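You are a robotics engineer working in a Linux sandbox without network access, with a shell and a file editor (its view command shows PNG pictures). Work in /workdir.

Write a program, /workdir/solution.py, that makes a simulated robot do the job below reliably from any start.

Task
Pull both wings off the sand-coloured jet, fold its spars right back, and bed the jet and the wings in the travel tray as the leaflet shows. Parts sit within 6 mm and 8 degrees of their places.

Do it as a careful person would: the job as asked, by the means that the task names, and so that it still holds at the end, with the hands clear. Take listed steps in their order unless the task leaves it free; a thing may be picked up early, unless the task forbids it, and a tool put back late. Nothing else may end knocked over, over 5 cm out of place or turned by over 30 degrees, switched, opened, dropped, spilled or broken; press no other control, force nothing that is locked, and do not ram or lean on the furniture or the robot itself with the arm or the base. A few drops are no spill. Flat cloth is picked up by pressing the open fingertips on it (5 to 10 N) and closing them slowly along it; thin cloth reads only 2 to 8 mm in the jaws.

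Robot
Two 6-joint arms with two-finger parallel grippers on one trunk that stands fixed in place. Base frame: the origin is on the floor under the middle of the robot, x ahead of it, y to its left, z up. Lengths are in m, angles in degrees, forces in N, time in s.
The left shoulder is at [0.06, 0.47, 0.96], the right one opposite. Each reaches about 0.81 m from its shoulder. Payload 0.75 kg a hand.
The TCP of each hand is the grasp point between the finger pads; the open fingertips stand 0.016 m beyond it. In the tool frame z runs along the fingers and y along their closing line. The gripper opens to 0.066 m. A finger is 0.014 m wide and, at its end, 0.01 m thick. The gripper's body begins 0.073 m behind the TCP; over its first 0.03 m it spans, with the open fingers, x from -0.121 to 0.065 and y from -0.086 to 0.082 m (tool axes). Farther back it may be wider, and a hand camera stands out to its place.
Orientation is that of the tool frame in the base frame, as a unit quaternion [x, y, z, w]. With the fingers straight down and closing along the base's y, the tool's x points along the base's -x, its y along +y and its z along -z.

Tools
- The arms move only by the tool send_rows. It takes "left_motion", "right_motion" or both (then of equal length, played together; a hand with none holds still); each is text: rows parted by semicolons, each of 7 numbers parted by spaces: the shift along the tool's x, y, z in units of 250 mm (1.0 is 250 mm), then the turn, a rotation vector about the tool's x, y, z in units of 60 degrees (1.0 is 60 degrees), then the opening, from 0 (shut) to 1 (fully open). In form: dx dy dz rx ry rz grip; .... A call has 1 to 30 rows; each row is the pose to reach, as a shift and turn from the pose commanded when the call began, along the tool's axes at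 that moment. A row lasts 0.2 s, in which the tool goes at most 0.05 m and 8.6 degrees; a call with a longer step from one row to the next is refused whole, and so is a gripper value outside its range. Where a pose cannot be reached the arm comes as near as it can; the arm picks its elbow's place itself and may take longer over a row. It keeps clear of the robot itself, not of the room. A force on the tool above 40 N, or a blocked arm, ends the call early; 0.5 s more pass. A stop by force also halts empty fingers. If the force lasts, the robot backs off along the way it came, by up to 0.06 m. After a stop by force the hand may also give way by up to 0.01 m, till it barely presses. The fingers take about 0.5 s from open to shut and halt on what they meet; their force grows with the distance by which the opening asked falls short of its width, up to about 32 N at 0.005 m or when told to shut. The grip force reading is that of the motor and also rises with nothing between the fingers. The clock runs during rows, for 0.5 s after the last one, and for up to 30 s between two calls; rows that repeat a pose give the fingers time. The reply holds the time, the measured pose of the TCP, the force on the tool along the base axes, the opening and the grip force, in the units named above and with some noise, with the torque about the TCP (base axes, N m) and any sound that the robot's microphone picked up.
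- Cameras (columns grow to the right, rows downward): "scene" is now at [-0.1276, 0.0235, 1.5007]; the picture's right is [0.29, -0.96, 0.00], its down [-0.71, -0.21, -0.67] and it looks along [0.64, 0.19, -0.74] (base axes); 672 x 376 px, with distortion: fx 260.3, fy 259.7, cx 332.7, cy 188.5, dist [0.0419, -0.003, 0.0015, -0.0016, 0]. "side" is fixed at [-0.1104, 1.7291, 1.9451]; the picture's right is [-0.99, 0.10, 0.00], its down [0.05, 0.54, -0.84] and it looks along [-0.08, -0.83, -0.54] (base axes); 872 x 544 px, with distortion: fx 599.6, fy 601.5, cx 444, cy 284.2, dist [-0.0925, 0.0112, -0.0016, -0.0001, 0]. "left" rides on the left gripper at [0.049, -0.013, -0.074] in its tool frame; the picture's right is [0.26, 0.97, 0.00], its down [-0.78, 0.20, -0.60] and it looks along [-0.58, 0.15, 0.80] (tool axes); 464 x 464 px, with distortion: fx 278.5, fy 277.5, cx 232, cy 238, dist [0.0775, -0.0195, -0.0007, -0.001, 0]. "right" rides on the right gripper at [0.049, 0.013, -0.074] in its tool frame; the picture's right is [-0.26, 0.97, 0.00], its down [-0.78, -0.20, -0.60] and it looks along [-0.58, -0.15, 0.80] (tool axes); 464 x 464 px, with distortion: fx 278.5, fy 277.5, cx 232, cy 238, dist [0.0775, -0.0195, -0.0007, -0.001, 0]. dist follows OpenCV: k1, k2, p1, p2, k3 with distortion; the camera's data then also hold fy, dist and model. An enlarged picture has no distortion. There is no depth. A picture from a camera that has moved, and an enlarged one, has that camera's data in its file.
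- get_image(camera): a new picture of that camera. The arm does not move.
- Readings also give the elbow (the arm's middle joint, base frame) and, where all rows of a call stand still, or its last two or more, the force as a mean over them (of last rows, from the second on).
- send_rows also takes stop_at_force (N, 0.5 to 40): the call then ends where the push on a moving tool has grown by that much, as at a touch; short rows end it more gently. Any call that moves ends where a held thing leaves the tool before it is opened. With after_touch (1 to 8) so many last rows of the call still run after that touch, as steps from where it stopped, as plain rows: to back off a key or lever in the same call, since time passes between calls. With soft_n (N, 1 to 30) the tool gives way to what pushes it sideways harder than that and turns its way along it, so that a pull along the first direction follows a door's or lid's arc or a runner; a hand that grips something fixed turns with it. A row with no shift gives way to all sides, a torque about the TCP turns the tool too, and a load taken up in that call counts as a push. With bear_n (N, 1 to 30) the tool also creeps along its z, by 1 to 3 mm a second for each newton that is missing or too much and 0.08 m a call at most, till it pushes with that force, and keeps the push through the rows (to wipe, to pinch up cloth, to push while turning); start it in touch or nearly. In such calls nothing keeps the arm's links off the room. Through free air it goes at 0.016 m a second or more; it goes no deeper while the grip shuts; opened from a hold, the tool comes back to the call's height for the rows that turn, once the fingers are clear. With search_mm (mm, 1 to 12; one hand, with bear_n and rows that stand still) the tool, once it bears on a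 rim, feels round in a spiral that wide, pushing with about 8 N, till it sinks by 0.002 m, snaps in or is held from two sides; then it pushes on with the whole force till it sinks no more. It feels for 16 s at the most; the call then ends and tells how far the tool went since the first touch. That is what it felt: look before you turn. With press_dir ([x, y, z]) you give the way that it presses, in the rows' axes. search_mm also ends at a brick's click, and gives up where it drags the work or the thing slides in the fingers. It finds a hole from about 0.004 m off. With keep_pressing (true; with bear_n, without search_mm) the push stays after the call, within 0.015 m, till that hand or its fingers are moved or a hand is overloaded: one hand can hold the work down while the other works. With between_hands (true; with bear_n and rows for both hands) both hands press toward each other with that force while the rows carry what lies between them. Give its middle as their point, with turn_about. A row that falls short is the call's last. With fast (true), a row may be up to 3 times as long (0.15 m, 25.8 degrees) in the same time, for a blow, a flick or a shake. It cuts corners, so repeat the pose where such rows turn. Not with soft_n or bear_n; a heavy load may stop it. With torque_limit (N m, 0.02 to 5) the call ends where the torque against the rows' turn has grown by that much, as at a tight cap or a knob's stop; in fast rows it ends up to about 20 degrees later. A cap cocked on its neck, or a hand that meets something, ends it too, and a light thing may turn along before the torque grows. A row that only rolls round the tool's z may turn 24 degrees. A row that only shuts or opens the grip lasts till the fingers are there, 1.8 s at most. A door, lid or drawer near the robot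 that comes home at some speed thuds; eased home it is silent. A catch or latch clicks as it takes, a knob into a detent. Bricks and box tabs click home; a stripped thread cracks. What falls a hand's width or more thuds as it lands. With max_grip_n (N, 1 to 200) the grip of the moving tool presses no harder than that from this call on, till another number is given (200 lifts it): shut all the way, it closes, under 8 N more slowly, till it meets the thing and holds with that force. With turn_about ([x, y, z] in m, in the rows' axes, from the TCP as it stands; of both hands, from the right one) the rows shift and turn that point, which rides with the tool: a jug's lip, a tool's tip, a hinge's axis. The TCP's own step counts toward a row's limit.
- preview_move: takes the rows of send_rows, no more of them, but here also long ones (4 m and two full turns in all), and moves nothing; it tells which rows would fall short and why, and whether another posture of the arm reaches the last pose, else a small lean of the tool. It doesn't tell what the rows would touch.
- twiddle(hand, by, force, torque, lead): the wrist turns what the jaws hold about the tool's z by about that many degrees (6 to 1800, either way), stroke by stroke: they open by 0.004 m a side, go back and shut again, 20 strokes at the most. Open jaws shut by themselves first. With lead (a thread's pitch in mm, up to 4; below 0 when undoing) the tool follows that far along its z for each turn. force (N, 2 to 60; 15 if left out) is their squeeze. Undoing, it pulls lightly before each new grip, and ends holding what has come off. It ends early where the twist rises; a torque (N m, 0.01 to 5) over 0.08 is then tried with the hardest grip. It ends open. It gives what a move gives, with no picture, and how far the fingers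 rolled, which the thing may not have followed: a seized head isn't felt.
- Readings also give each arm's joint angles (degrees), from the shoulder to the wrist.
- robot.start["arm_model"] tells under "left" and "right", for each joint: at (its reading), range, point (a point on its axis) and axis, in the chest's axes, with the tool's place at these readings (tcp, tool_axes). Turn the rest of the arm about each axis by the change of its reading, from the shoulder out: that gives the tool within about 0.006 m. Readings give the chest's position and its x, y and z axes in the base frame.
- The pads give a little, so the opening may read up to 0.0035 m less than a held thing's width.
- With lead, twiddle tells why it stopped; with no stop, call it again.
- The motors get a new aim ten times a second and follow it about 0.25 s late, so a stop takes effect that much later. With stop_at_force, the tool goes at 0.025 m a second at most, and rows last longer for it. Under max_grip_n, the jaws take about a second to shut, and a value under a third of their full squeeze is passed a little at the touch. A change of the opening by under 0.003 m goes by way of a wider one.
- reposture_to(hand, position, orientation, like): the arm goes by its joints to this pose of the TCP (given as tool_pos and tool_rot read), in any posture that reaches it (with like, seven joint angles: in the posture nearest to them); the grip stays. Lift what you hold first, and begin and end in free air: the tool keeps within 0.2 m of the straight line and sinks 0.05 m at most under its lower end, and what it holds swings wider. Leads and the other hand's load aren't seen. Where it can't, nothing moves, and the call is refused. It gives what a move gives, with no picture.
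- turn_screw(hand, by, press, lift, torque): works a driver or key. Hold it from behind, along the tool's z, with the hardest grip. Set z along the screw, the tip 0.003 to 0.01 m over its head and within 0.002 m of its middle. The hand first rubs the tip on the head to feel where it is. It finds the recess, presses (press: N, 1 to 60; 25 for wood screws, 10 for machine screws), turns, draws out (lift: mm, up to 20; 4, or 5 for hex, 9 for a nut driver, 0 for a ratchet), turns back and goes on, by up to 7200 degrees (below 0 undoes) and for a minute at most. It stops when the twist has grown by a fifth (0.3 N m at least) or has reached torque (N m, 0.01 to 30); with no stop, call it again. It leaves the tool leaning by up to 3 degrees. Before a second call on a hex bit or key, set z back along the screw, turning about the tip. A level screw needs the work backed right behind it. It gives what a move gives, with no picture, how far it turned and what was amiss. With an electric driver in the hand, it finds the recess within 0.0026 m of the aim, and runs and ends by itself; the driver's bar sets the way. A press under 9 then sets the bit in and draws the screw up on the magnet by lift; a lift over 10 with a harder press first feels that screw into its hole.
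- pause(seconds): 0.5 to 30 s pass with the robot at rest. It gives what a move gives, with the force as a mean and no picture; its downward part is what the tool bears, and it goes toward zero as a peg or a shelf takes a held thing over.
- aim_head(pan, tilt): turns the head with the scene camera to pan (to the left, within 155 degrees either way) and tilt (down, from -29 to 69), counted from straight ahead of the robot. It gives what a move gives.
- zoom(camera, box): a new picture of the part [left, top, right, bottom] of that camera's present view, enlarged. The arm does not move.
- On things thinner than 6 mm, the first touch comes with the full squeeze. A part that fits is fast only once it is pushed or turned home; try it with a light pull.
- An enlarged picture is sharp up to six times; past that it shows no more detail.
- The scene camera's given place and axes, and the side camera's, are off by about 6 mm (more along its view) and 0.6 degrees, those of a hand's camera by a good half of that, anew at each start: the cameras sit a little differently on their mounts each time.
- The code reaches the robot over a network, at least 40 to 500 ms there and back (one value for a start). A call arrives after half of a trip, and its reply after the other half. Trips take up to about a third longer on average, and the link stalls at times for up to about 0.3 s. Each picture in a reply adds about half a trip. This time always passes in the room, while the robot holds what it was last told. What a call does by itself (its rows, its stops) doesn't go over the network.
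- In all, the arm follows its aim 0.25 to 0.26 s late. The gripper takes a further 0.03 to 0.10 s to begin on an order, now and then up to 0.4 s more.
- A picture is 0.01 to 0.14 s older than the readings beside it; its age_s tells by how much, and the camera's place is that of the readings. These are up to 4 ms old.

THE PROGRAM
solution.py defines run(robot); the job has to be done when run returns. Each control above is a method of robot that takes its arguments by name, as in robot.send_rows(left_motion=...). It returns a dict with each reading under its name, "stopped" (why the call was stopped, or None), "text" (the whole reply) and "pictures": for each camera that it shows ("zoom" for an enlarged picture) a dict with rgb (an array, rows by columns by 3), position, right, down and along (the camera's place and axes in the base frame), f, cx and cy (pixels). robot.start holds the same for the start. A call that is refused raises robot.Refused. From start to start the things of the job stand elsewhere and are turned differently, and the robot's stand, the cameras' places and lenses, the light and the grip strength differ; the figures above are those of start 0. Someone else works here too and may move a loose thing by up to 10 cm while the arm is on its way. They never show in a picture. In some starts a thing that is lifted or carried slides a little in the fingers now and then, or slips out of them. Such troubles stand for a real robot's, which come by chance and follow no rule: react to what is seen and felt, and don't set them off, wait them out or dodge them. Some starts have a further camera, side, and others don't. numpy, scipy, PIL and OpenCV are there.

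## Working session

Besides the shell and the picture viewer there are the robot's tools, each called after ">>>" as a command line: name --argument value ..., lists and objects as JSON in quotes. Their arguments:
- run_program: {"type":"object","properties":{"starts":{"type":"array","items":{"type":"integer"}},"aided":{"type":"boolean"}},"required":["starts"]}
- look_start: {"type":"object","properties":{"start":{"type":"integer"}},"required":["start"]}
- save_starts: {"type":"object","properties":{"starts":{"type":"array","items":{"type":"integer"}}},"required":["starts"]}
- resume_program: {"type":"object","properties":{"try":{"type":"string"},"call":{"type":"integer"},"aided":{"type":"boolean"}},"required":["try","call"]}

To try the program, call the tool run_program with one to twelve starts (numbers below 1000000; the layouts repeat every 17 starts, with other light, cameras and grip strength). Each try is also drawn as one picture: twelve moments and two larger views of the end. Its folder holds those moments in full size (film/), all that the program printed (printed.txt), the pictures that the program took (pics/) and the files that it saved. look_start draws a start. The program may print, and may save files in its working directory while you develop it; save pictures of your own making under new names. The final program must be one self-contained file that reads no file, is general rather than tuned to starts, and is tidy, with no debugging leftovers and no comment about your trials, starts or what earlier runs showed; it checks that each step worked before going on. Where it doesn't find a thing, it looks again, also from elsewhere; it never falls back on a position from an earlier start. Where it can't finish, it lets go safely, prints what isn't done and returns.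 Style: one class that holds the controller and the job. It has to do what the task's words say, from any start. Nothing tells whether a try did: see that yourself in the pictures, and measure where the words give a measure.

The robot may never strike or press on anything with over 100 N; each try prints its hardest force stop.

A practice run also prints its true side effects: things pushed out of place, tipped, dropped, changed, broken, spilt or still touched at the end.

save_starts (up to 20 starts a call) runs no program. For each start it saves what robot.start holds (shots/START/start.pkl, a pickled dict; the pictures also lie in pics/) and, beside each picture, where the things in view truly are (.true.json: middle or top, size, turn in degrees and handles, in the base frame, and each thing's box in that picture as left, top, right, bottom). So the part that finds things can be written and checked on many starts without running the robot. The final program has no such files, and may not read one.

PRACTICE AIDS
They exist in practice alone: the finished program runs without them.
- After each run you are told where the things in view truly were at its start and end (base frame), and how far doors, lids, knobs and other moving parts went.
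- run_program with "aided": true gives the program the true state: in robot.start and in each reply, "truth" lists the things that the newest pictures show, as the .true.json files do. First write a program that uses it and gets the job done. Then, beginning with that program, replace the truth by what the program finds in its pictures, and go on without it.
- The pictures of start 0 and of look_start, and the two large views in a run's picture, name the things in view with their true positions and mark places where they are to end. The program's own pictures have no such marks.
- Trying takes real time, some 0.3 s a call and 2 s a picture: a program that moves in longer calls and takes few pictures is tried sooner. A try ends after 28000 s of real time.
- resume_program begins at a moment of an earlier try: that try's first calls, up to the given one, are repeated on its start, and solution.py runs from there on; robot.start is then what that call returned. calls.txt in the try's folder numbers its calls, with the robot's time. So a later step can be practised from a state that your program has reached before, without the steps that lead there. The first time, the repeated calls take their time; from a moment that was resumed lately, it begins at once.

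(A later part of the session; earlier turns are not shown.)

```bash
cd /workdir; cat src/40_robot.py src/50_look.py
```

```text
class Trouble(Exception):
    """A step did not work out."""


class NoWay(Trouble):
    """A step cannot be done as things stand."""


class JetPacker:
    """Controls both arms and does the job."""

    def __init__(self, robot):
        self.robot = robot
        self.reply = robot.start
        self.base = np.eye(4)
        self.head = np.eye(4)
        self.gains = {}
        self.wide = None
        self.tray = None
        self.jet = None
        self.wings = {}
        self.spars = {side: 0.0 for side in SIDES}
        self.failures, self.folds, self.tries = Counter(), Counter(), Counter()
        self.left, self.right = self.arms = self.new_arm("left", 1), self.new_arm("right", -1)

    # ------------------------------------------------------------ where the arms are

    def new_arm(self, name, side):
        arm = Record(name=name, side=side, shoulder=shift(60, side * 470, 960), errors=np.zeros(21),
                     doubt=np.diag(ARM_SPREAD ** 2.0), looked_from=None, load=None,
                     grip=None, hold=None, goal=None, opening=FULL_OPENING, parked=False,
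                     trim=np.zeros((2, 6)))
        arm.aim = self.reading(arm)
        arm.mount = inverse(arm.aim) @ read_view(self.reply["pictures"][name]).pose
        arm.camera = arm.mount
        return arm

    def reading(self, arm):
        return frame(Rotation.from_quat(self.reply[arm.name + "_tool_rot"]).as_matrix(),
                     1000 * np.array(self.reply[arm.name + "_tool_pos"]))

    def width(self, arm):
        return 1000 * self.reply[arm.name + "_width"]

    def force(self, arm):
        return np.array(self.reply[arm.name + "_ft_force"])

    def joints(self, arm):
        """The joint readings, refined by the tool's position, which is read more finely."""
        joints = np.delete(self.reply[arm.name + "_joint angles"], 2)
        joints[[0, 3, 5]] *= -arm.side
        spots = np.array([(arm.shoulder @ forward(joints + change))[:3, 3] for change in np.eye(7, 6, -1)])
        return joints + np.linalg.pinv((spots[1:] - spots[0]).T) @ (self.reading(arm)[:3, 3] - spots[0])

    def true_pose(self, arm, joints, errors=None):
        errors = arm.errors if errors is None else errors
        return (nudge(self.base @ arm.shoulder, errors[:6])
                @ forward(joints + errors[6:12] + errors[15:]) @ shift(*errors[12:15]))

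    def tool(self, arm):
        return self.true_pose(arm, self.joints(arm))

    def joints_for(self, arm, pose):
        """The joint readings at which the tool truly has this pose."""
        foot = nudge(self.base @ arm.shoulder, arm.errors[:6])
        return (backward(inverse(foot) @ pose @ shift(*-arm.errors[12:15]))
                - arm.errors[6:12] - arm.errors[15:])

    def reaches(self, arm, pose):
        joints = self.joints_for(arm, pose)
        return bool((joints > JOINT_LOW).all() and (joints < JOINT_HIGH).all())

    def learn(self, arm, slopes, step, noise):
        """A Kalman update of the arm's errors."""
        gain = arm.doubt @ slopes.T @ np.linalg.inv(slopes @ arm.doubt @ slopes.T + noise)
        arm.errors = arm.errors + gain @ step
        arm.doubt = arm.doubt - gain @ slopes @ arm.doubt
        arm.doubt = (arm.doubt + arm.doubt.T) / 2

    # ------------------------------------------------------------ moving

    def play(self, arm, aims, **options):
        """Send the arm through commanded poses. Tells why, if it did not get to the end."""
        steps = []
        for last, aim in zip([arm.aim] + aims, aims):
            count = int(max(apart(last, aim) / (49, 8.4))) + 1
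            steps += [nudge(last, gap(last, aim) * (k + 1) / count) for k in range(count)]
        for first in range(0, len(steps), 30):
            rows = []
            for aim in steps[first:first + 30]:
                step = gap(np.eye(4), inverse(arm.aim) @ aim) / np.repeat([250, 60], 3)
                rows.append(" ".join(f"{value:.5f}" for value in (*step, arm.opening / FULL_OPENING)))
            self.reply = self.robot.send_rows(**{arm.name + "_motion": "; ".join(rows)}, **options)
            arm.aim = aim
            halt = self.reply["stopped"] or ("out of reach" in self.reply["text"] and "out of reach")
            if halt:
                arm.aim, arm.goal = self.reading(arm), self.tool(arm)
                if "left the tool" in halt:
                    arm.load = None
                return halt
        return None

    def move(self, arm, *poses, pace=25.0, **options):
        """Go along straight lines through poses; pace is the longest row. The command of a turning
        joint leads by its friction, and that of a resting joint only by its sag, or it would creep."""
        def command(joints, sense):
            lag = JOINT_LAG + arm.trim
            lag[:, 1] *= np.hypot(*(forward(joints) @ shift(z=-100))[:2, 3]) / 500
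            return arm.shoulder @ forward(joints + lag.mean(0) + sense * (lag[1] - lag[0]) / 2)

        aims, last, before, sense = [], arm.goal, self.joints(arm), np.zeros(6)
        for goal in poses:
            count = int(max(apart(last, goal) / (pace, min(6.0, 0.3 * pace + 1)))) + 1
            for part in np.arange(1, count + 1) / count:
                joints = self.joints_for(arm, nudge(last, part * gap(last, goal)))
                turning = np.abs(joints - before) > JOINT_CLOSE
                sense = np.where(turning, np.sign(joints - before), sense)
                before = np.where(turning, joints, before)
                aims.append(command(joints, sense))
            last = goal
        arm.goal = last
        halt = self.play(arm, aims + aims[-1:] * 3 + [command(joints, 0)], **options)
        if halt:
            raise Trouble(f"the {arm.name} arm halted: {halt}")
        return sense

    def settle(self, arm, pose, within=1.0, tries=6, pace=10.0):
        """Go to a pose and trim the command until the tool is there. Gives the distance left."""
        for _ in range(tries):
            sense = self.move(arm, pose, pace=pace)
            miss = self.joints_for(arm, pose) - self.joints(arm)
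            arm.trim = np.clip(arm.trim + 0.7 * miss * [sense < 0, sense > 0], -1.5, 1.5)
            distance, angle = apart(self.tool(arm), pose)
            if distance < within and angle < 0.6 * within + 0.2:
                break
        return distance

    def set_jaws(self, arm, opening, **options):
        arm.opening = float(np.clip(opening, 0, FULL_OPENING))
        if self.play(arm, [arm.aim] * 2, **options):
            self.play(arm, [arm.aim] * 2, **options)
        return self.width(arm)

    def route(self, arm, start, goal):
        """Tool poses between two poses, with the joints turning evenly and the tool not sagging."""
        first, last = self.joints_for(arm, start), self.joints_for(arm, goal)
        count = int(max(np.abs(last - first).max() / 5.5, apart(start, goal)[0] / 35)) + 1
        poses = []
        for part in np.arange(1, count + 1) / count:
            pose = self.true_pose(arm, first + part * (last - first))
            pose[2, 3] = max(pose[2, 3], start[2, 3] + part * (goal[2, 3] - start[2, 3]))
            poses.append(pose)
        return poses

    def travel(self, arm, goal, height=150.0, pace=45.0):
        """Go up to a safe height, across and down again."""
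        ends = []
        for pose in (self.tool(arm), goal):
            raised = shift(z=max(0.0, height - pose[2, 3])) @ pose
            ends.append(self.true_pose(arm, np.clip(self.joints_for(arm, raised), JOINT_LOW, JOINT_HIGH)))
        arm.trim, arm.goal, arm.parked = arm.trim / 2, self.tool(arm), False
        self.move(arm, ends[0], *self.route(arm, *ends), goal, pace=pace)
        if apart(self.tool(arm), goal)[0] > 14:
            raise Trouble(f"the {arm.name} arm did not get where it was sent")

    def park(self, arm):
        """Take the arm out of the other arm's and the scene camera's way."""
        if not arm.parked:
            for _ in range(2):
                with suppress(Trouble):
                    self.travel(arm, self.base @ parking(arm.side), height=200)
                    break
            self.reset(arm)

    def begin(self, arm):
        self.play(arm, [shift(z=max(0.0, 1040 - arm.aim[2, 3])) @ arm.aim])
        self.reset(arm)

    def reset(self, arm):
        """Go to the parking pose by an absolute move, after which the arm's command is known."""
        arm.aim, arm.parked, arm.grip = parking(arm.side), True, None
        self.reply = self.robot.reposture_to(
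            hand=arm.name, position=list(arm.aim[:3, 3] / 1000),
            orientation=list(Rotation.from_matrix(arm.aim[:3, :3]).as_quat()))
        if self.reply["stopped"]:
            arm.aim = self.reading(arm)

    # ------------------------------------------------------------ looking

    def shoot(self, camera, box=None):
        if box is None:
            return read_view(self.robot.get_image(camera=camera)["pictures"][camera])
        return read_view(self.robot.zoom(camera=camera, box=[float(v) for v in box])["pictures"]["zoom"])

    def balance(self, camera, view):
        gains = self.gains.get(camera)
        gains = colour_gains(view) if gains is None else gains
        self.gains[camera] = gains
        develop(view, np.ones(3) if gains is None else gains)

    def screens(self, *without):
        """The things on the board, as (pose, solids) pairs."""
        things = [thing for thing in (self.tray, self.jet, *self.wings.values())
                  if thing is not None and not any(thing is other for other in without)]
        return [(thing.pose, thing.solids) for thing in things]

    def grid_screens(self):
        return self.screens(self.tray) + [(self.tray.pose, TRAY_SPACE)]

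    def register(self, view, spread, lost):
        """Fit a hand's view to the board; the fit's step corrects the tool's pose. Where the view
        may be lost by a square of the grid, it is first fitted to what does not repeat."""
        pivot = shift(*view.tool[:3, 3])

        def sighted(lines, things):
            groups = visible(view, lines, np.eye(4), self.grid_screens(), within=2.3 * view.pose[2, 3])
            for thing in things:
                if thing is None or any(thing is arm.load for arm in self.arms):
                    continue
                groups += moved(thing.pose, visible(view, thing.edges, thing.pose, self.screens(), 0.5))
            return [(view, moved(inverse(pivot), groups))]

        start = pivot
        if lost:
            marks, reach = sighted(MAT_EDGES, (self.tray, self.jet)), np.linalg.cholesky(spread[:3, :3])
            fits = [align(shift(*reach @ step) @ pivot, marks, pivot, spread, (12, 8, 5, 3))
                    for step in product(range(-3, 4), range(-3, 4), (-1.3, 0, 1.3))
                    if np.linalg.norm(step) < 3.4]
            start = max(fits, key=lambda fit: fit.score).pose
        fit = align(start, sighted(GRID + MAT_EDGES, [self.tray]), pivot, spread, (5, 3, 2))
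        fit.step = gap(pivot, pivot @ inverse(fit.pose) @ pivot)
        fit.good = fit.score > 0.4 and fit.support.sum() > 25
        if lost:
            check = align(fit.pose, marks, fit.pose, 1e-6 * np.eye(6), [3])
            fit.good &= check.score > 0.5 and check.support.sum() > 40
        return fit

    def find_workplace(self):
        """Find the board with the scene camera, and register that camera to it."""
        for pan, tilt in ((0, 48), (0, 40), (15, 50), (-15, 50)):
            self.reply = self.robot.aim_head(pan=pan, tilt=tilt)
            self.wide = self.shoot("scene")
            develop(self.wide, np.ones(3))
            score, board = find_board(self.wide)
            if score < 0.25:
                continue
            self.base = self.head = inverse(board)
            self.tray = new_tray(TRAY_ON_MAT)
            for spans, groups, reaches in (([(-428, 428)], MAT_EDGES, (30, 20, 14, 9, 6, 4)),
                                           ([(-10, 428), (-428, -10)], GRID + MAT_EDGES, (5, 3, 2, 2))):
                views = [self.scene_view(rectangle((-168, 168), span, 0)) for span in spans]
                sightings = [(view, visible(view, groups, np.eye(4), self.grid_screens()))
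                             for view in views]
                fit = align(np.eye(4), sightings, np.eye(4), np.diag([400.0] * 3 + [2, 2, 9]), reaches)
                self.head = inverse(fit.pose) @ self.head
            if fit.score > 0.3:
                eye = self.wide.pose[:3, 3]
                level = turn("z", heading(self.head))
                self.base = shift(*place(self.head, eye) - place(level, eye)) @ level
                return fit
        raise Trouble("the board with the tray is not to be seen")

    def scene_view(self, points):
        """An enlarged picture from the scene camera that takes in these points."""
        pixels = project(self.wide, place(inverse(self.head), points))
        size = self.wide.size
        half = size / 2 * np.clip((np.ptp(pixels, axis=0) / size).max() * 1.05, 1 / 6, 1)
        middle = np.clip((pixels.min(0) + pixels.max(0)) / 2, half, size - half)
        view = self.shoot("scene", np.r_[middle - half, middle + half])
        view.pose = self.head @ view.pose
        self.balance("scene", view)
        for arm in (self.left, self.right):
            view.screens.append((self.tool(arm), hand_solids(arm.side, round(self.width(arm)))))
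        return view

    def find_fingers(self, arm):
        """Measure where the hand's camera sits, from the outline of the open fingers."""
        view = self.shoot(arm.name)
        develop(view, np.ones(3))
        view.pose = np.eye(4)
        outline = moved(inverse(arm.mount), finger_edges(self.width(arm)))
        spread = np.diag([3.0, 3, 3, 0.3, 0.3, 0.3]) ** 2
        fits = [align(shift(x, y), [(view, outline)], np.eye(4), spread, (2.5, 1.5, 0.8))
                for x, y in product((-6, -3, 0, 3, 6), repeat=2)]
        best = max(fits, key=lambda fit: fit.score)
        if best.score > 0.6:
            arm.camera = arm.mount @ inverse(best.pose)
        return best

    def hand_view(self, arm):
        """A picture from a hand's camera, registered to the board. It also calibrates the arm."""
        view = self.shoot(arm.name)
        joints = backward(inverse(arm.shoulder) @ view.pose @ inverse(arm.mount))
        if arm.looked_from is not None:
            stays = np.r_[np.ones(15), np.exp(-np.abs(joints - arm.looked_from).sum() / 60 - 0.05)
                          * np.ones(6)]
            arm.errors = arm.errors * stays
            arm.doubt = arm.doubt * np.outer(stays, stays) + np.diag((1 - stays ** 2) * ARM_SPREAD ** 2)
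        arm.looked_from = joints

        def refresh():
            view.tool = self.true_pose(arm, joints)
            view.pose = view.tool @ arm.camera
            if arm.load is not None:
                arm.load.pose = view.tool @ arm.hold
            view.screens = [(view.tool, hand_solids(arm.side, round(self.width(arm)))[:2])]
            slopes = np.array([gap(view.tool, self.true_pose(arm, joints, arm.errors + 0.01 * change))
                               for change in np.eye(21)]).T / 0.01
            return slopes, slopes @ arm.doubt @ slopes.T

        slopes, spread = refresh()
        self.balance(arm.name, view)
        before = arm.errors, arm.doubt
        if np.trace(spread[3:, 3:]) > 1.5 ** 2:
            spin = grid_turn(view)
            if spin is not None:
                self.learn(arm, slopes[3:], spin, 0.16 * np.eye(3))
                slopes, spread = refresh()
        view.fit = self.register(view, spread, lost=np.trace(spread[:3, :3]) > 6 ** 2)
        view.sure = view.fit.good
        if view.sure:
            noise = np.linalg.inv(view.fit.told + 1e-4 * np.eye(6))
            self.learn(arm, slopes, (spread + noise) @ np.linalg.solve(spread, view.fit.step), noise)
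        else:
            arm.errors, arm.doubt = before
        refresh()
        return view

    def look_around(self, arm, point, bearings=(-55, 55, 0)):
        """Views of a point by a hand's camera from several sides, with the wrist turned each time."""
        views = []
        for bearing in bearings:
            poses, costs = [], []
            for angle, spin in product((15, 30, 45, 55), range(0, 360, 30)):
                sight = -slanted(self.bearing(arm, point) + bearing * min(1, 30 / angle), angle)
                aimed = tool_at(point - 150 * sight, sight, slanted(spin, 90)) @ turn("y", 20)
                poses.append(shift(*point - 230 * sight - place(aimed, arm.camera[:3, 3])) @ aimed)
                twist = self.joints_for(arm, poses[-1])[5]
                costs.append(self.strain(arm, poses[-1]) + abs(angle - 30) / 20
                             + abs(twist - 1.4 * bearing) / 60 + max(0, 130 - poses[-1][2, 3]) / 10)
            if np.isfinite(min(costs)):
                arm.opening = FULL_OPENING
                self.travel(arm, poses[np.argmin(costs)], height=140)
                views.append(self.hand_view(arm))
        return [view for view in views if view.sure]

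    def calibrate(self, arm, point):
        """Look at the board until the arm's errors are known. Gives the views."""
        self.find_fingers(arm)
        for shifted in ((0, 0, 0), (-60, 0, 0), (-40, 80 * arm.side, 0)):
            views = self.look_around(arm, point + shifted)
            if len(views) > 1:
                return views
            arm.errors, arm.doubt = np.zeros(21), np.diag(ARM_SPREAD ** 2.0)
        raise Trouble(f"the {arm.name} hand's camera does not make out the board")
```

```bash
cd /workdir; cat src/60_find.py src/70_plan.py
```

```text
    # ------------------------------------------------------------ finding the things

    def fit(self, thing, views, spread, reaches, start=None):
        """Fit a thing to some views. It strays from where it is believed to be by the spread."""
        others, backdrops = self.screens(thing), self.screens(thing, self.tray)
        fit = Record(pose=thing.pose if start is None else start)
        for stage in (reaches[:-1], reaches[-1:]):
            own = [] if "wing" in thing.name else [(fit.pose, thing.solids)]
            sightings = [(view, visible(view, thing.edges, fit.pose, others + own, 0.5, backdrops))
                         for view in views]
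            fit = align(fit.pose, sightings, thing.pose, np.diag(np.square(spread)), stage)
        fit.worth = (fit.support - 0.3).sum()
        return fit

    def find_tray(self, views):
        """Measure the tray where it was, and else look for it all over the board."""
        spread, reaches = (60, 60, 0.1, 0.05, 0.05, 20), (6, 4, 3, 2)
        best = self.fit(self.tray, views, spread, reaches)
        if best.score < 0.5:
            evidence = [(view, np.clip(view.warm, -0.4, 0.4) * unscreened(view, [])) for view in views]
            for _, pose in search(evidence, TRAY_PLAN, TRAY_RIM - 8, 3, range(-45, 46, 3)):
                fit = self.fit(self.tray, views, spread, reaches, shift(z=-pose[2, 3]) @ pose)
                best = max(best, fit, key=lambda fit: fit.worth)
        self.tray.pose = best.pose

    def find_jet(self, views):
        """Measure the jet where it was, and else look for it all over the board."""
        def fits(pose):
            level = shift(z=self.ground(pose[:3, 3]) - pose[2, 3]) @ levelled(pose)
            standing = self.fit(new_jet(level, self.spars), views, (15, 15, 2, 1.5, 1.5, 8), (9, 6, 3, 2))
            tipped = self.fit(new_jet(standing.pose, self.spars), views, (15, 15, 12, 8, 8, 8), (9, 6, 3, 2))
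            tipped.worth *= 0.85
            return [standing, tipped]

        last, self.jet = self.jet, None
        options = fits(last.pose) if last else []
        if not options or options[0].score < 0.6:
            evidence = [(view, view.sand * unscreened(view, [(np.eye(4), LEAFLET_SPACE)])) for view in views]
            for _, pose in search(evidence, JET_PLAN, 52, 4, range(0, 360, 4)):
                options += fits(pose)
        best = max(options, key=lambda fit: fit.worth)
        if best.score > 0.3 and best.support.sum() > 40:
            self.jet = new_jet(best.pose, self.spars)

    def measure_spars(self, views):
        jet = self.jet
        screens = self.screens(jet) + [(jet.pose, JET_SOLIDS)]

        def worth(side, angle):
            outline = moved(spar_frame(side, angle), SPAR_EDGES)
            sightings = [(view, visible(view, outline, jet.pose, screens, 0)) for view in views]
            return (align(jet.pose, sightings, jet.pose, 1e-6 * np.eye(6), [2.5]).support - 0.25).sum()

        for side in SIDES:
            angle = max(np.arange(0, SPAR_FOLD + 1, 3), key=partial(worth, side))
            angle = max(angle + np.arange(-2, 2.1, 0.5), key=partial(worth, side))
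            if worth(side, angle) > 4:
                self.spars[side] = angle
        jet.solids = new_jet(jet.pose, self.spars).solids

    def find_wings(self, views, last):
        """Measure the wings where they were, and else look for them all over the board, either way
        up, the plainer one first."""
        for _ in SIDES:
            screens = self.screens(self.tray) + [(np.eye(4), LEAFLET_SPACE)]
            evidence = {1: [(view, view.sand * unscreened(view, screens + [(self.tray.pose, TRAY_WALLS)]))
                            for view in views],
                        -1: [(view, view.grey * unscreened(view, screens + [(self.tray.pose, TRAY_SPACE)]))
                             for view in views]}
            missing = sorted(SIDES.keys() - self.wings.keys())
            options = [self.weigh_wing(side, pose, True, views, evidence)
                       for side in missing for pose in self.wing_places(side, last.get(side))]
            plain = any(wing.score > 0.58 and wing.worth > 1.2 for wing in options)
            guesses = [(side, last[side].pose, False) for side in missing if side in last]
            guesses += [] if plain else self.wing_guesses(missing, evidence)
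            options += [self.weigh_wing(*guess, views, evidence) for guess in guesses]
            best = max(options, key=lambda wing: wing.worth)
            for _ in range(2):
                if not best.level and best.score < 0.72:
                    best = max([best] + [self.weigh_wing(best.side, nudge(best.pose, step), False, views, evidence)
                                         for step in JOLTS], key=lambda wing: wing.worth)
            if best.worth > 0.25 and best.score > 0.2:
                self.wings[best.side] = best

    def wing_places(self, side, last):
        """Where a wing may well lie level: in its bed, on its spar, or on the mat where it was."""
        poses = [self.tray.pose @ WING_BEDS[side]]
        if self.jet is not None:
            poses.append(self.jet.pose @ spar_frame(side, self.spars[side]) @ WING_ON_SPAR @ handed(side))
        if last is not None and lean(last.pose) < 4 and abs(last.pose[2, 3] - WING_ON_MAT) < 5:
            flip = turn("x", 0 if last.pose[2, 2] > 0 else 180)
            poses.append(shift(z=WING_ON_MAT - last.pose[2, 3]) @ levelled(last.pose) @ flip)
        return poses

    def wing_guesses(self, sides, evidence):
        """Rough poses of wings, and whether they would lie level there."""
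        found = []
        for side, (face, height) in product(sides, ((1, WING_ON_MAT), (-1, WING_ON_MAT),
                                                    (1, 25), (-1, 25), (1, 48), (-1, 48))):
            flip = turn("x", 90 - 90 * face)
            outline = place(flip @ handed(side), [(x, y, 0) for x, y in WING])
            shapes = [(outline * (1.12, 1.25, 1), -0.5), (outline, 1)]
            found += [(score, side, pose @ flip) for score, pose in search(evidence[face], shapes, height, 4)]
        guesses, top = [], max(score for score, *_ in found)
        for score, side, pose in found:
            if score > 0.5 * top and self.misfit(new_wing(side, pose)) < 22:
                guesses.append((side, pose, False))
                if pose[2, 3] == WING_ON_MAT:
                    guesses += [(side, shift(z=height) @ pose, True)
                                for height in {0.0, float(self.ground(pose[:3, 3]))}]
        return guesses

    def weigh_wing(self, side, pose, level, views, evidence):
        """A wing fitted from a guess, with what speaks for it: its colour, its edges and seams,
        and that it rests on something."""
        wing = new_wing(side, pose)
        fit = self.fit(wing, views, (10, 10, 0.5, 0.4, 0.4, 8) if level else (12, 12, 12, 10, 10, 10),
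                       (8, 5, 3, 2))
        wing.pose, wing.level, wing.score = fit.pose, level, fit.score
        face = place(wing.pose @ handed(side), WING_FACE)
        cover = sum(sample(picture, project(view, face)).mean()
                    for view, picture in evidence[1 if wing.pose[2, 2] > 0 else -1])
        wing.worth = ((cover + min(fit.worth / 60, 8 * cover)) * (1.1 if level else 1)
                      / (1 + (max(0, self.misfit(wing) - 4) / 8) ** 2))
        return wing

    def misfit(self, wing):
        """How far a wing floats clear of all things, or is sunk in them."""
        skin = skin_of(wing.pose, wing.solids)[::4]
        height = (skin[:, 2] - self.ground(skin)).min()
        room = min(clearance(pose, solids, skin) for pose, solids in self.screens(wing))
        return max(min(room, height), -height, -room - 4)

    def ground(self, points):
        """The height of what lies under points: the tray's floor, the mat, the table or nothing."""
        in_tray = (np.abs(place(inverse(self.tray.pose), points)[..., :2]) < TRAY).all(-1)
        on_mat = (np.abs(points[..., :2]) < MAT).all(-1)
        return np.select([in_tray, on_mat, points[..., 0] > TABLE_EDGE], [TRAY_FLOOR, 0.0, TABLE], -700.0)

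    def follow(self, arm, thing, with_scene=False, doubt=3.0):
        """Look at a thing with a hand's camera and correct its pose, and the hold on it."""
        views = [self.hand_view(arm)]
        if with_scene:
            views.append(self.scene_view(place(thing.pose, corners_of(thing))))
        resting = thing is not arm.load and lean(thing.pose) < 1.5 and doubt <= 3
        spread = doubt * np.array([1, 1, 0.3, 0.3, 0.3, 1] if resting else [1] * 6)
        fit = self.fit(thing, views, spread, (2.5 * doubt, 4, 2.5, 1.5))
        if fit.score < 0.7:
            pivot = views[0].tool if thing is arm.load else thing.pose
            for step in JOLTS:
                start = pivot @ nudge(np.eye(4), step) @ inverse(pivot) @ thing.pose
                other = self.fit(thing, views, 3 * spread, (8, 5, 4, 2.5, 1.5), start)
                fit = other if other.worth > 1.15 * fit.worth + 2 else fit
        if fit.score < 0.42 or fit.support.sum() < 12:
            raise Trouble(f"the {thing.name} is not where it should be")
        thing.pose = fit.pose
        if thing is arm.load:
            arm.hold = inverse(views[0].tool) @ fit.pose
        return fit

    def follow_jet(self, arm, way):
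        """Look how far the jet came along as something on it was pulled some way."""
        jet, before = self.jet, self.jet.pose
        views = [self.hand_view(arm), self.scene_view(place(before, corners_of(jet)))]
        jet.pose = max((self.fit(jet, views, (30, 30, 2, 2, 2, 8), (9, 6, 3, 2), shift(*part * way) @ before)
                        for part in np.linspace(0, 1, 5)), key=lambda fit: fit.worth).pose
        return gap(before, jet.pose)[:3] @ way / (way @ way)

    def follow_tray(self):
        """Look whether the tray was moved. Gives by how much."""
        before = self.tray.pose
        self.find_tray([self.scene_view(rectangle((-200, 230), (-440, 20), 20))])
        if (apart(before, self.tray.pose) < (3, 1)).all():
            self.tray.pose = before
        return self.tray.pose @ inverse(before)

    def overview(self):
        """Park the arms and take enlarged pictures of both halves of the board."""
        for arm in self.arms:
            self.park(arm)
        return [self.scene_view(rectangle((-200, 230), span, 20)) for span in ((-30, 470), (-440, 20))]

    def start_up(self):
        for arm in self.arms:
            self.begin(arm)
        self.find_workplace()
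        self.find_things(self.overview())
        self.calibrate(self.right, self.tray.pose[:3, 3] + (-20, 60, 0))
        self.park(self.right)
        return self.calibrate(self.left, np.array([0.0, 230, 0]))

    def find_things(self, views):
        last, self.wings = self.wings, {}
        self.find_tray(views)
        self.find_jet(views)
        if self.jet is not None:
            self.measure_spars(views)
        self.find_wings(views, last)

    def survey(self, views=()):
        """Find all things anew. The scene camera cannot tell how high a wing lies, so a hand's
        camera looks too unless the wing lies level where it was believed to be."""
        last, views = self.wings, self.overview() + list(views)
        self.find_things(views)
        doubtful = [wing for side, wing in self.wings.items() if not wing.level or wing.score < 0.5
                    or side not in last or (apart(last[side].pose, wing.pose) > (8, 4)).any()]
        if self.jet is None or len(self.wings) < 2 or lean(self.jet.pose) > 6:
            doubtful.append(self.jet)
        views = views[:2]
        for thing in doubtful:
            point = np.array([0.0, 200, 0]) if thing is None else thing.pose[:3, 3]
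            arm = self.left if place(inverse(self.base), point)[1] > 0 else self.right
            self.clear_the_way(arm)
            views += self.look_around(arm, point, (-55, 55))
        if doubtful:
            self.wings.update(last)
            self.find_things(views)

    # ------------------------------------------------------------ planning

    def strain(self, arm, poses):
        """What it costs an arm to take these poses: more near its limits, endless beyond them."""
        joints = self.joints_for(arm, poses)
        room = np.minimum(joints - JOINT_LOW, JOINT_HIGH - joints)
        return np.where(room > 0, 1.5 * np.clip(1 - room / 25, 0, 1) ** 2, np.inf).sum(-1)

    def obstacles(self, *without):
        """Points on the things."""
        return np.vstack([skin_of(*screen) for screen in self.screens(*without)])

    def crowding(self, arm, poses, opening, obstacles):
        """What it costs a hand to pass these poses: more near things, endless where it touches."""
        solids, points = hand_solids(arm.side, round(opening)), hand_points(arm.side, round(opening))
        body, room = np.vstack([each.corners for each in solids[2:]]), np.inf
        for pose in poses:
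            x, _, z = place(arm.shoulder @ forward(self.joints_for(arm, pose)), points).T
            near = obstacles[np.abs(obstacles - pose[:3, 3]).max(1) < 220]
            room = min(room, clearance(pose, solids[:2], near), clearance(pose, solids[2:], near) - 3,
                       place(pose, body)[:, 2].min() - 10, np.maximum(x - STAND_FRONT, z - STAND_TOP).min(),
                       self.leeway(place(pose, points)).min() - 5)
            if room < 0.5:
                return np.inf
        return max(0.0, 7 - room) / 3

    def leeway(self, points):
        """How far points stay from the leaflet, the wall and the robot's stand."""
        x, _, z = np.moveaxis(place(inverse(self.base), points), -1, 0)
        return np.min([depth(LEAFLET_SPACE, points), points[..., 1] - WALL,
                       np.maximum(x - STAND_FRONT, z - STAND_TOP)], axis=0)

    def tip_height(self, pose, opening):
        tips = fingertips(pose, opening)
        return (tips[:, 2] - self.ground(tips)).min()

    def free_spots(self, thing):
        """The poses on the mat at which a thing can be set down clear of the others."""
        if thing is self.jet:
            poses, probes = spots_on_mat(WHEELS, 0), corners_of(thing)
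            scale, margin = (1, 1, 1), 14
        else:
            feet = place(handed(thing.side), [(-35, -30, 0), (-25, 35, 0), (20, -30, 0), (20, 15, 0)])
            poses = spots_on_mat(feet, WING_ON_MAT)
            probes = place(handed(thing.side), [*WING_FACE[::12], *[(x, y, 0) for x, y in WING]])
            scale, margin = (1, 1, 0.7), 18
        others = np.vstack([self.obstacles(thing, *self.wings_on_jet() * (thing is self.jet)),
                            skin_of(self.tray.pose, TRAY_SPACE)])
        tree = cKDTree(np.unique(np.round(others * scale / 4), axis=0) * 4)
        probes = spread_over(poses, probes)
        free = np.isinf(tree.query(probes * scale, distance_upper_bound=margin)[0])
        return poses[(free & (self.leeway(probes) > margin)).all(1)]

    def stops(self, thing):
        """The free spots that lie between the arms."""
        spots = self.free_spots(thing)
        x, y, _ = place(inverse(self.base), spots[:, :3, 3]).T
        return spots[np.hypot(x - 60, np.abs(y) + 470) < (820 if thing is self.jet else 690)]

    def grips_for(self, thing):
        if thing is self.jet:
            return fin_grips()
        if any(arm.load is thing for arm in self.arms):
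            return wing_grips(thing.side, 1, WING_ON_MAT, STATIONS)
        room = max(WING_ON_MAT, thing.pose[2, 3] - self.ground(thing.pose[:3, 3]))
        outer = (36, 50) if thing.pose[2, 3] > TRAY_RIM else ()
        return wing_grips(thing.side, np.sign(thing.pose[2, 2]), room, STATIONS + outer)

    def plan(self, thing, goals, wishes=0.0, stops=(), grips=None, arms=None):
        """The first leg, as (arm, grip, pose), of the cheapest way to bring a thing to one of some
        goals, each with its cost. On the way it may be set down at stops and taken up anew."""
        held = [(arm, changed(arm.grip, pose=inverse(arm.hold))) for arm in self.arms if arm.load is thing]
        options = held + list(product(arms or self.arms, grips or self.grips_for(thing)))
        poses = np.array([thing.pose, *goals, *stops])
        final = np.r_[np.inf, wishes + np.zeros(len(goals)), np.full(len(stops), np.inf)]
        cost = np.array([self.strain(arm, poses @ grip.pose)
                         + self.strain(arm, shift(z=35) @ poses @ grip.pose) / 2
                         + grip.cost / 2 + self.failures[arm.name, grip.key] for arm, grip in options])
        cost[[self.tip_height(thing.pose @ grip.pose, grip.opening) < -5 for _, grip in options], 0] = np.inf
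        if held:
            cost[:, 0] = np.r_[0, np.full(len(options) - 1, np.inf)]
        obstacles, checked = self.obstacles(thing), {(0, 0)} if held else set()
        while chain := cheapest_chain(cost, final):
            fresh = [link for link in chain if link not in checked]
            for option, spot in fresh:
                arm, grip = options[option]
                way_in = [poses[spot] @ grip.pose @ shift(z=-back) for back in (0, 12, 30)]
                opening = grip.width + 7 if spot == chain[-1][1] else grip.opening
                cost[option, spot] += self.crowding(arm, way_in, opening, obstacles)
                checked.add((option, spot))
            if not fresh:
                (arm, grip), goal = options[chain[1][0]], poses[chain[1][1]]
                if thing is not self.jet or grips or self.jet_path(arm, grip.pose, thing.pose, goal):
                    return arm, grip, goal
                cost[chain[1]] = np.inf
        raise NoWay(f"no way was found to move the {thing.name}")

    def jet_path(self, arm, grip, start, goal):
        """Poses that take the jet low and level from above its start to above its goal, or None."""
        low = all(self.ground(place(pose, WHEELS)).max() <= 0 for pose in (start, goal))
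        start, goal = (shift(z=(22 if low else 48) - pose[2, 3]) @ levelled(pose) for pose in (start, goal))
        short = (heading(goal) - heading(start) + 180) % 360 - 180
        touching = [wing for wing in self.wings.values()
                    if clearance(self.jet.pose, self.jet.solids, skin_of(wing.pose, wing.solids)) < 5]
        obstacles = self.obstacles(self.jet, *touching)
        for swing, back in product((short, short - np.copysign(360, short)), (0, WRIST)):
            pivot = shift(*place(grip, (0, 0, -back)))
            step = np.r_[gap(start @ pivot, goal @ pivot)[:3], 0, 0, swing]
            count = int(max(np.linalg.norm(step[:3]) / 30, abs(swing) / 6)) + 1
            path = np.array([nudge(start @ pivot, step * k / count) @ inverse(pivot) for k in range(count + 1)])
            if (abs(swing) < 200 and np.isfinite(self.strain(arm, path @ grip)).all()
                    and np.abs(np.diff(self.joints_for(arm, path @ grip), axis=0)).max() < 25
                    and self.leeway(spread_over(path, corners_of(self.jet))).min() > 10
                    and all(clearance(pose, self.jet.solids, obstacles) > 5 for pose in path[1::2])
                    and np.isfinite(self.crowding(arm, path[1::2] @ grip, 2, obstacles))):
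                return list(path)
        return None

    def wings_on_jet(self):
        """The wings that the jet bears, the highest first."""
        def borne(wing):
            skin = skin_of(wing.pose, wing.solids)
            skin = skin[skin[:, 2] > self.jet.pose[2, 3] + 28]
            return len(skin) and clearance(self.jet.pose, self.jet.solids, skin - 3 * UP) < 4

        return sorted(filter(borne, self.wings.values()), key=lambda wing: -wing.pose[2, 3])

    def aloft(self, wing):
        corners = place(wing.pose, corners_of(wing))
        return (corners[:, 2] - self.ground(corners)).min() > 8

    def on_spar(self, wing):
        spars = self.jet.solids[len(JET_SOLIDS):]
        return clearance(self.jet.pose, spars, skin_of(wing.pose, wing.solids)) < -0.5

    def ways_off(self, wing):
        """The poses to which a wing can be drawn off the jet, and how much it rubs on the way.
        From a spar it comes off along its span."""
        jet, skin = self.jet, skin_of(wing.pose, wing.solids)[::3]
        ways = [UP] + [slanted(bearing, angle) for bearing in range(0, 360, 20) for angle in (50, 87)]
        if self.on_spar(wing):
            ways = [unit((wing.pose @ handed(wing.side) @ turn("z", -WING_SWEEP))[:3, 0] * (1, 1, 0))]
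        rooms = np.array([[clearance(jet.pose, jet.solids, skin + way * step) for step in range(4, 140, 4)]
                          for way in ways])
        rubbing = np.clip(3 - rooms, 0, None).sum(1)
        best = [k for k in rubbing.argsort()[:10] if rubbing[k] < rubbing.min() + 8]
        return ([shift(*ways[k] * (4 * (rooms[k] < 5).sum() + 14)) @ wing.pose for k in best],
                rubbing[best] / 3)

    def ease(self, arm, thing, grips, spots):
        """For each of some spots of the jet, what it costs an arm to take the jet there by the
        easiest of some grips, or to take a wing on it and draw it off."""
        ends = [thing.pose] + ([] if thing is self.jet else self.ways_off(thing)[0][:1])
        obstacles, least = self.obstacles(thing), np.full(len(spots), np.inf)
        for grip in grips:
            hand = hand_solids(arm.side, round(grip.opening))
            room = min(clearance(thing.pose @ grip.pose @ shift(z=-back), hand, obstacles)
                       for back in (0, 12, 30))
            if room > 1.5:
                strain = sum(self.strain(arm, spots @ (inverse(self.jet.pose) @ end @ grip.pose)) for end in ends)
                least = np.minimum(least, strain + grip.cost / 2 + max(0, 7 - room) / 3)
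        return least

    def finger_path(self, points, fronts, obstacles):
        """An arm, and the poses in which its shut fingers touch some points in turn: with their
        side, from the given fronts, or with their tips where the fronts are None."""
        finger, best = skin_of(np.eye(4), hand_solids(1, 0)[:2]), (np.inf, None, None)
        for arm, angle, spin in product(self.arms, (0, 12, 24, 34, 42, 50), range(0, 360, 30)):
            upright = tool_at(np.zeros(3), -slanted(self.bearing(arm, points[0]), angle), slanted(spin, 90))
            skin = place(upright, finger)
            if fronts is None:
                tips = points - skin[skin[:, 2].argmin()] * (0.5, 0.5, 1)
            else:
                side = skin[np.abs(skin[:, 2] - 7) < 3]
                tips = points - 7 * UP - (side @ fronts.T).min(0)[:, None] * fronts
            path = [shift(*tip) @ upright for tip in tips]
            cost = (angle / 30) ** 2 + self.strain(arm, np.array([*path, shift(z=40) @ path[0]])).max()
            if cost < best[0]:
                cost += self.crowding(arm, path[::4], 0, obstacles)
                best = min(best, (cost, arm, path), key=lambda choice: choice[0])
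        if best[1] is None:
            raise NoWay("the fingers cannot get there")
        return best[1:]

    def bearing(self, arm, point):
        """The direction from a point to an arm's shoulder."""
        x, y, _ = (self.base @ arm.shoulder)[:3, 3] - point
        return np.degrees(np.arctan2(y, x))

    def meeting(self, giver, taker):
        """Where a held wing can pass to the other hand, and that hand's grip on its top."""
        wing = giver.load
        giving = skin_of(inverse(giver.hold), hand_solids(giver.side, round(self.width(giver))))
        poses = np.array([self.base @ shift(x, y, 1020) @ turn("z", swivel) @ turn("x", tilt + giver.side * 90)
                          @ turn("z", spin) for x, y, swivel, tilt, spin in
                          product((300, 380), (-60, 0, 60), (-20, 0, 20), (-25, 0, 25), range(0, 360, 30))])
        given = self.strain(giver, poses @ inverse(giver.hold))
        given += self.strain(giver, poses @ inverse(giver.hold) @ shift(z=-70))
        given += np.abs(self.joints_for(giver, poses @ inverse(giver.hold))[:, 5]) / 200
        best = (np.inf, None, None)
        for grip in wing_grips(wing.side, 1, 5, STATIONS):
            room = clearance(grip.pose, hand_solids(taker.side, round(grip.opening)), giving)
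            cost = given + grip.cost + max(0, 18 - room) / 4 + self.failures[taker.name, grip.key]
            cost += sum(self.strain(taker, poses @ grip.pose @ shift(z=-back)) for back in (0, 70))
            if room > 6:
                best = min(best, (cost.min(), poses[cost.argmin()], grip), key=lambda choice: choice[0])
        if best[1] is None:
            raise NoWay(f"the {wing.name} cannot be handed over")
        return best[1:]
```

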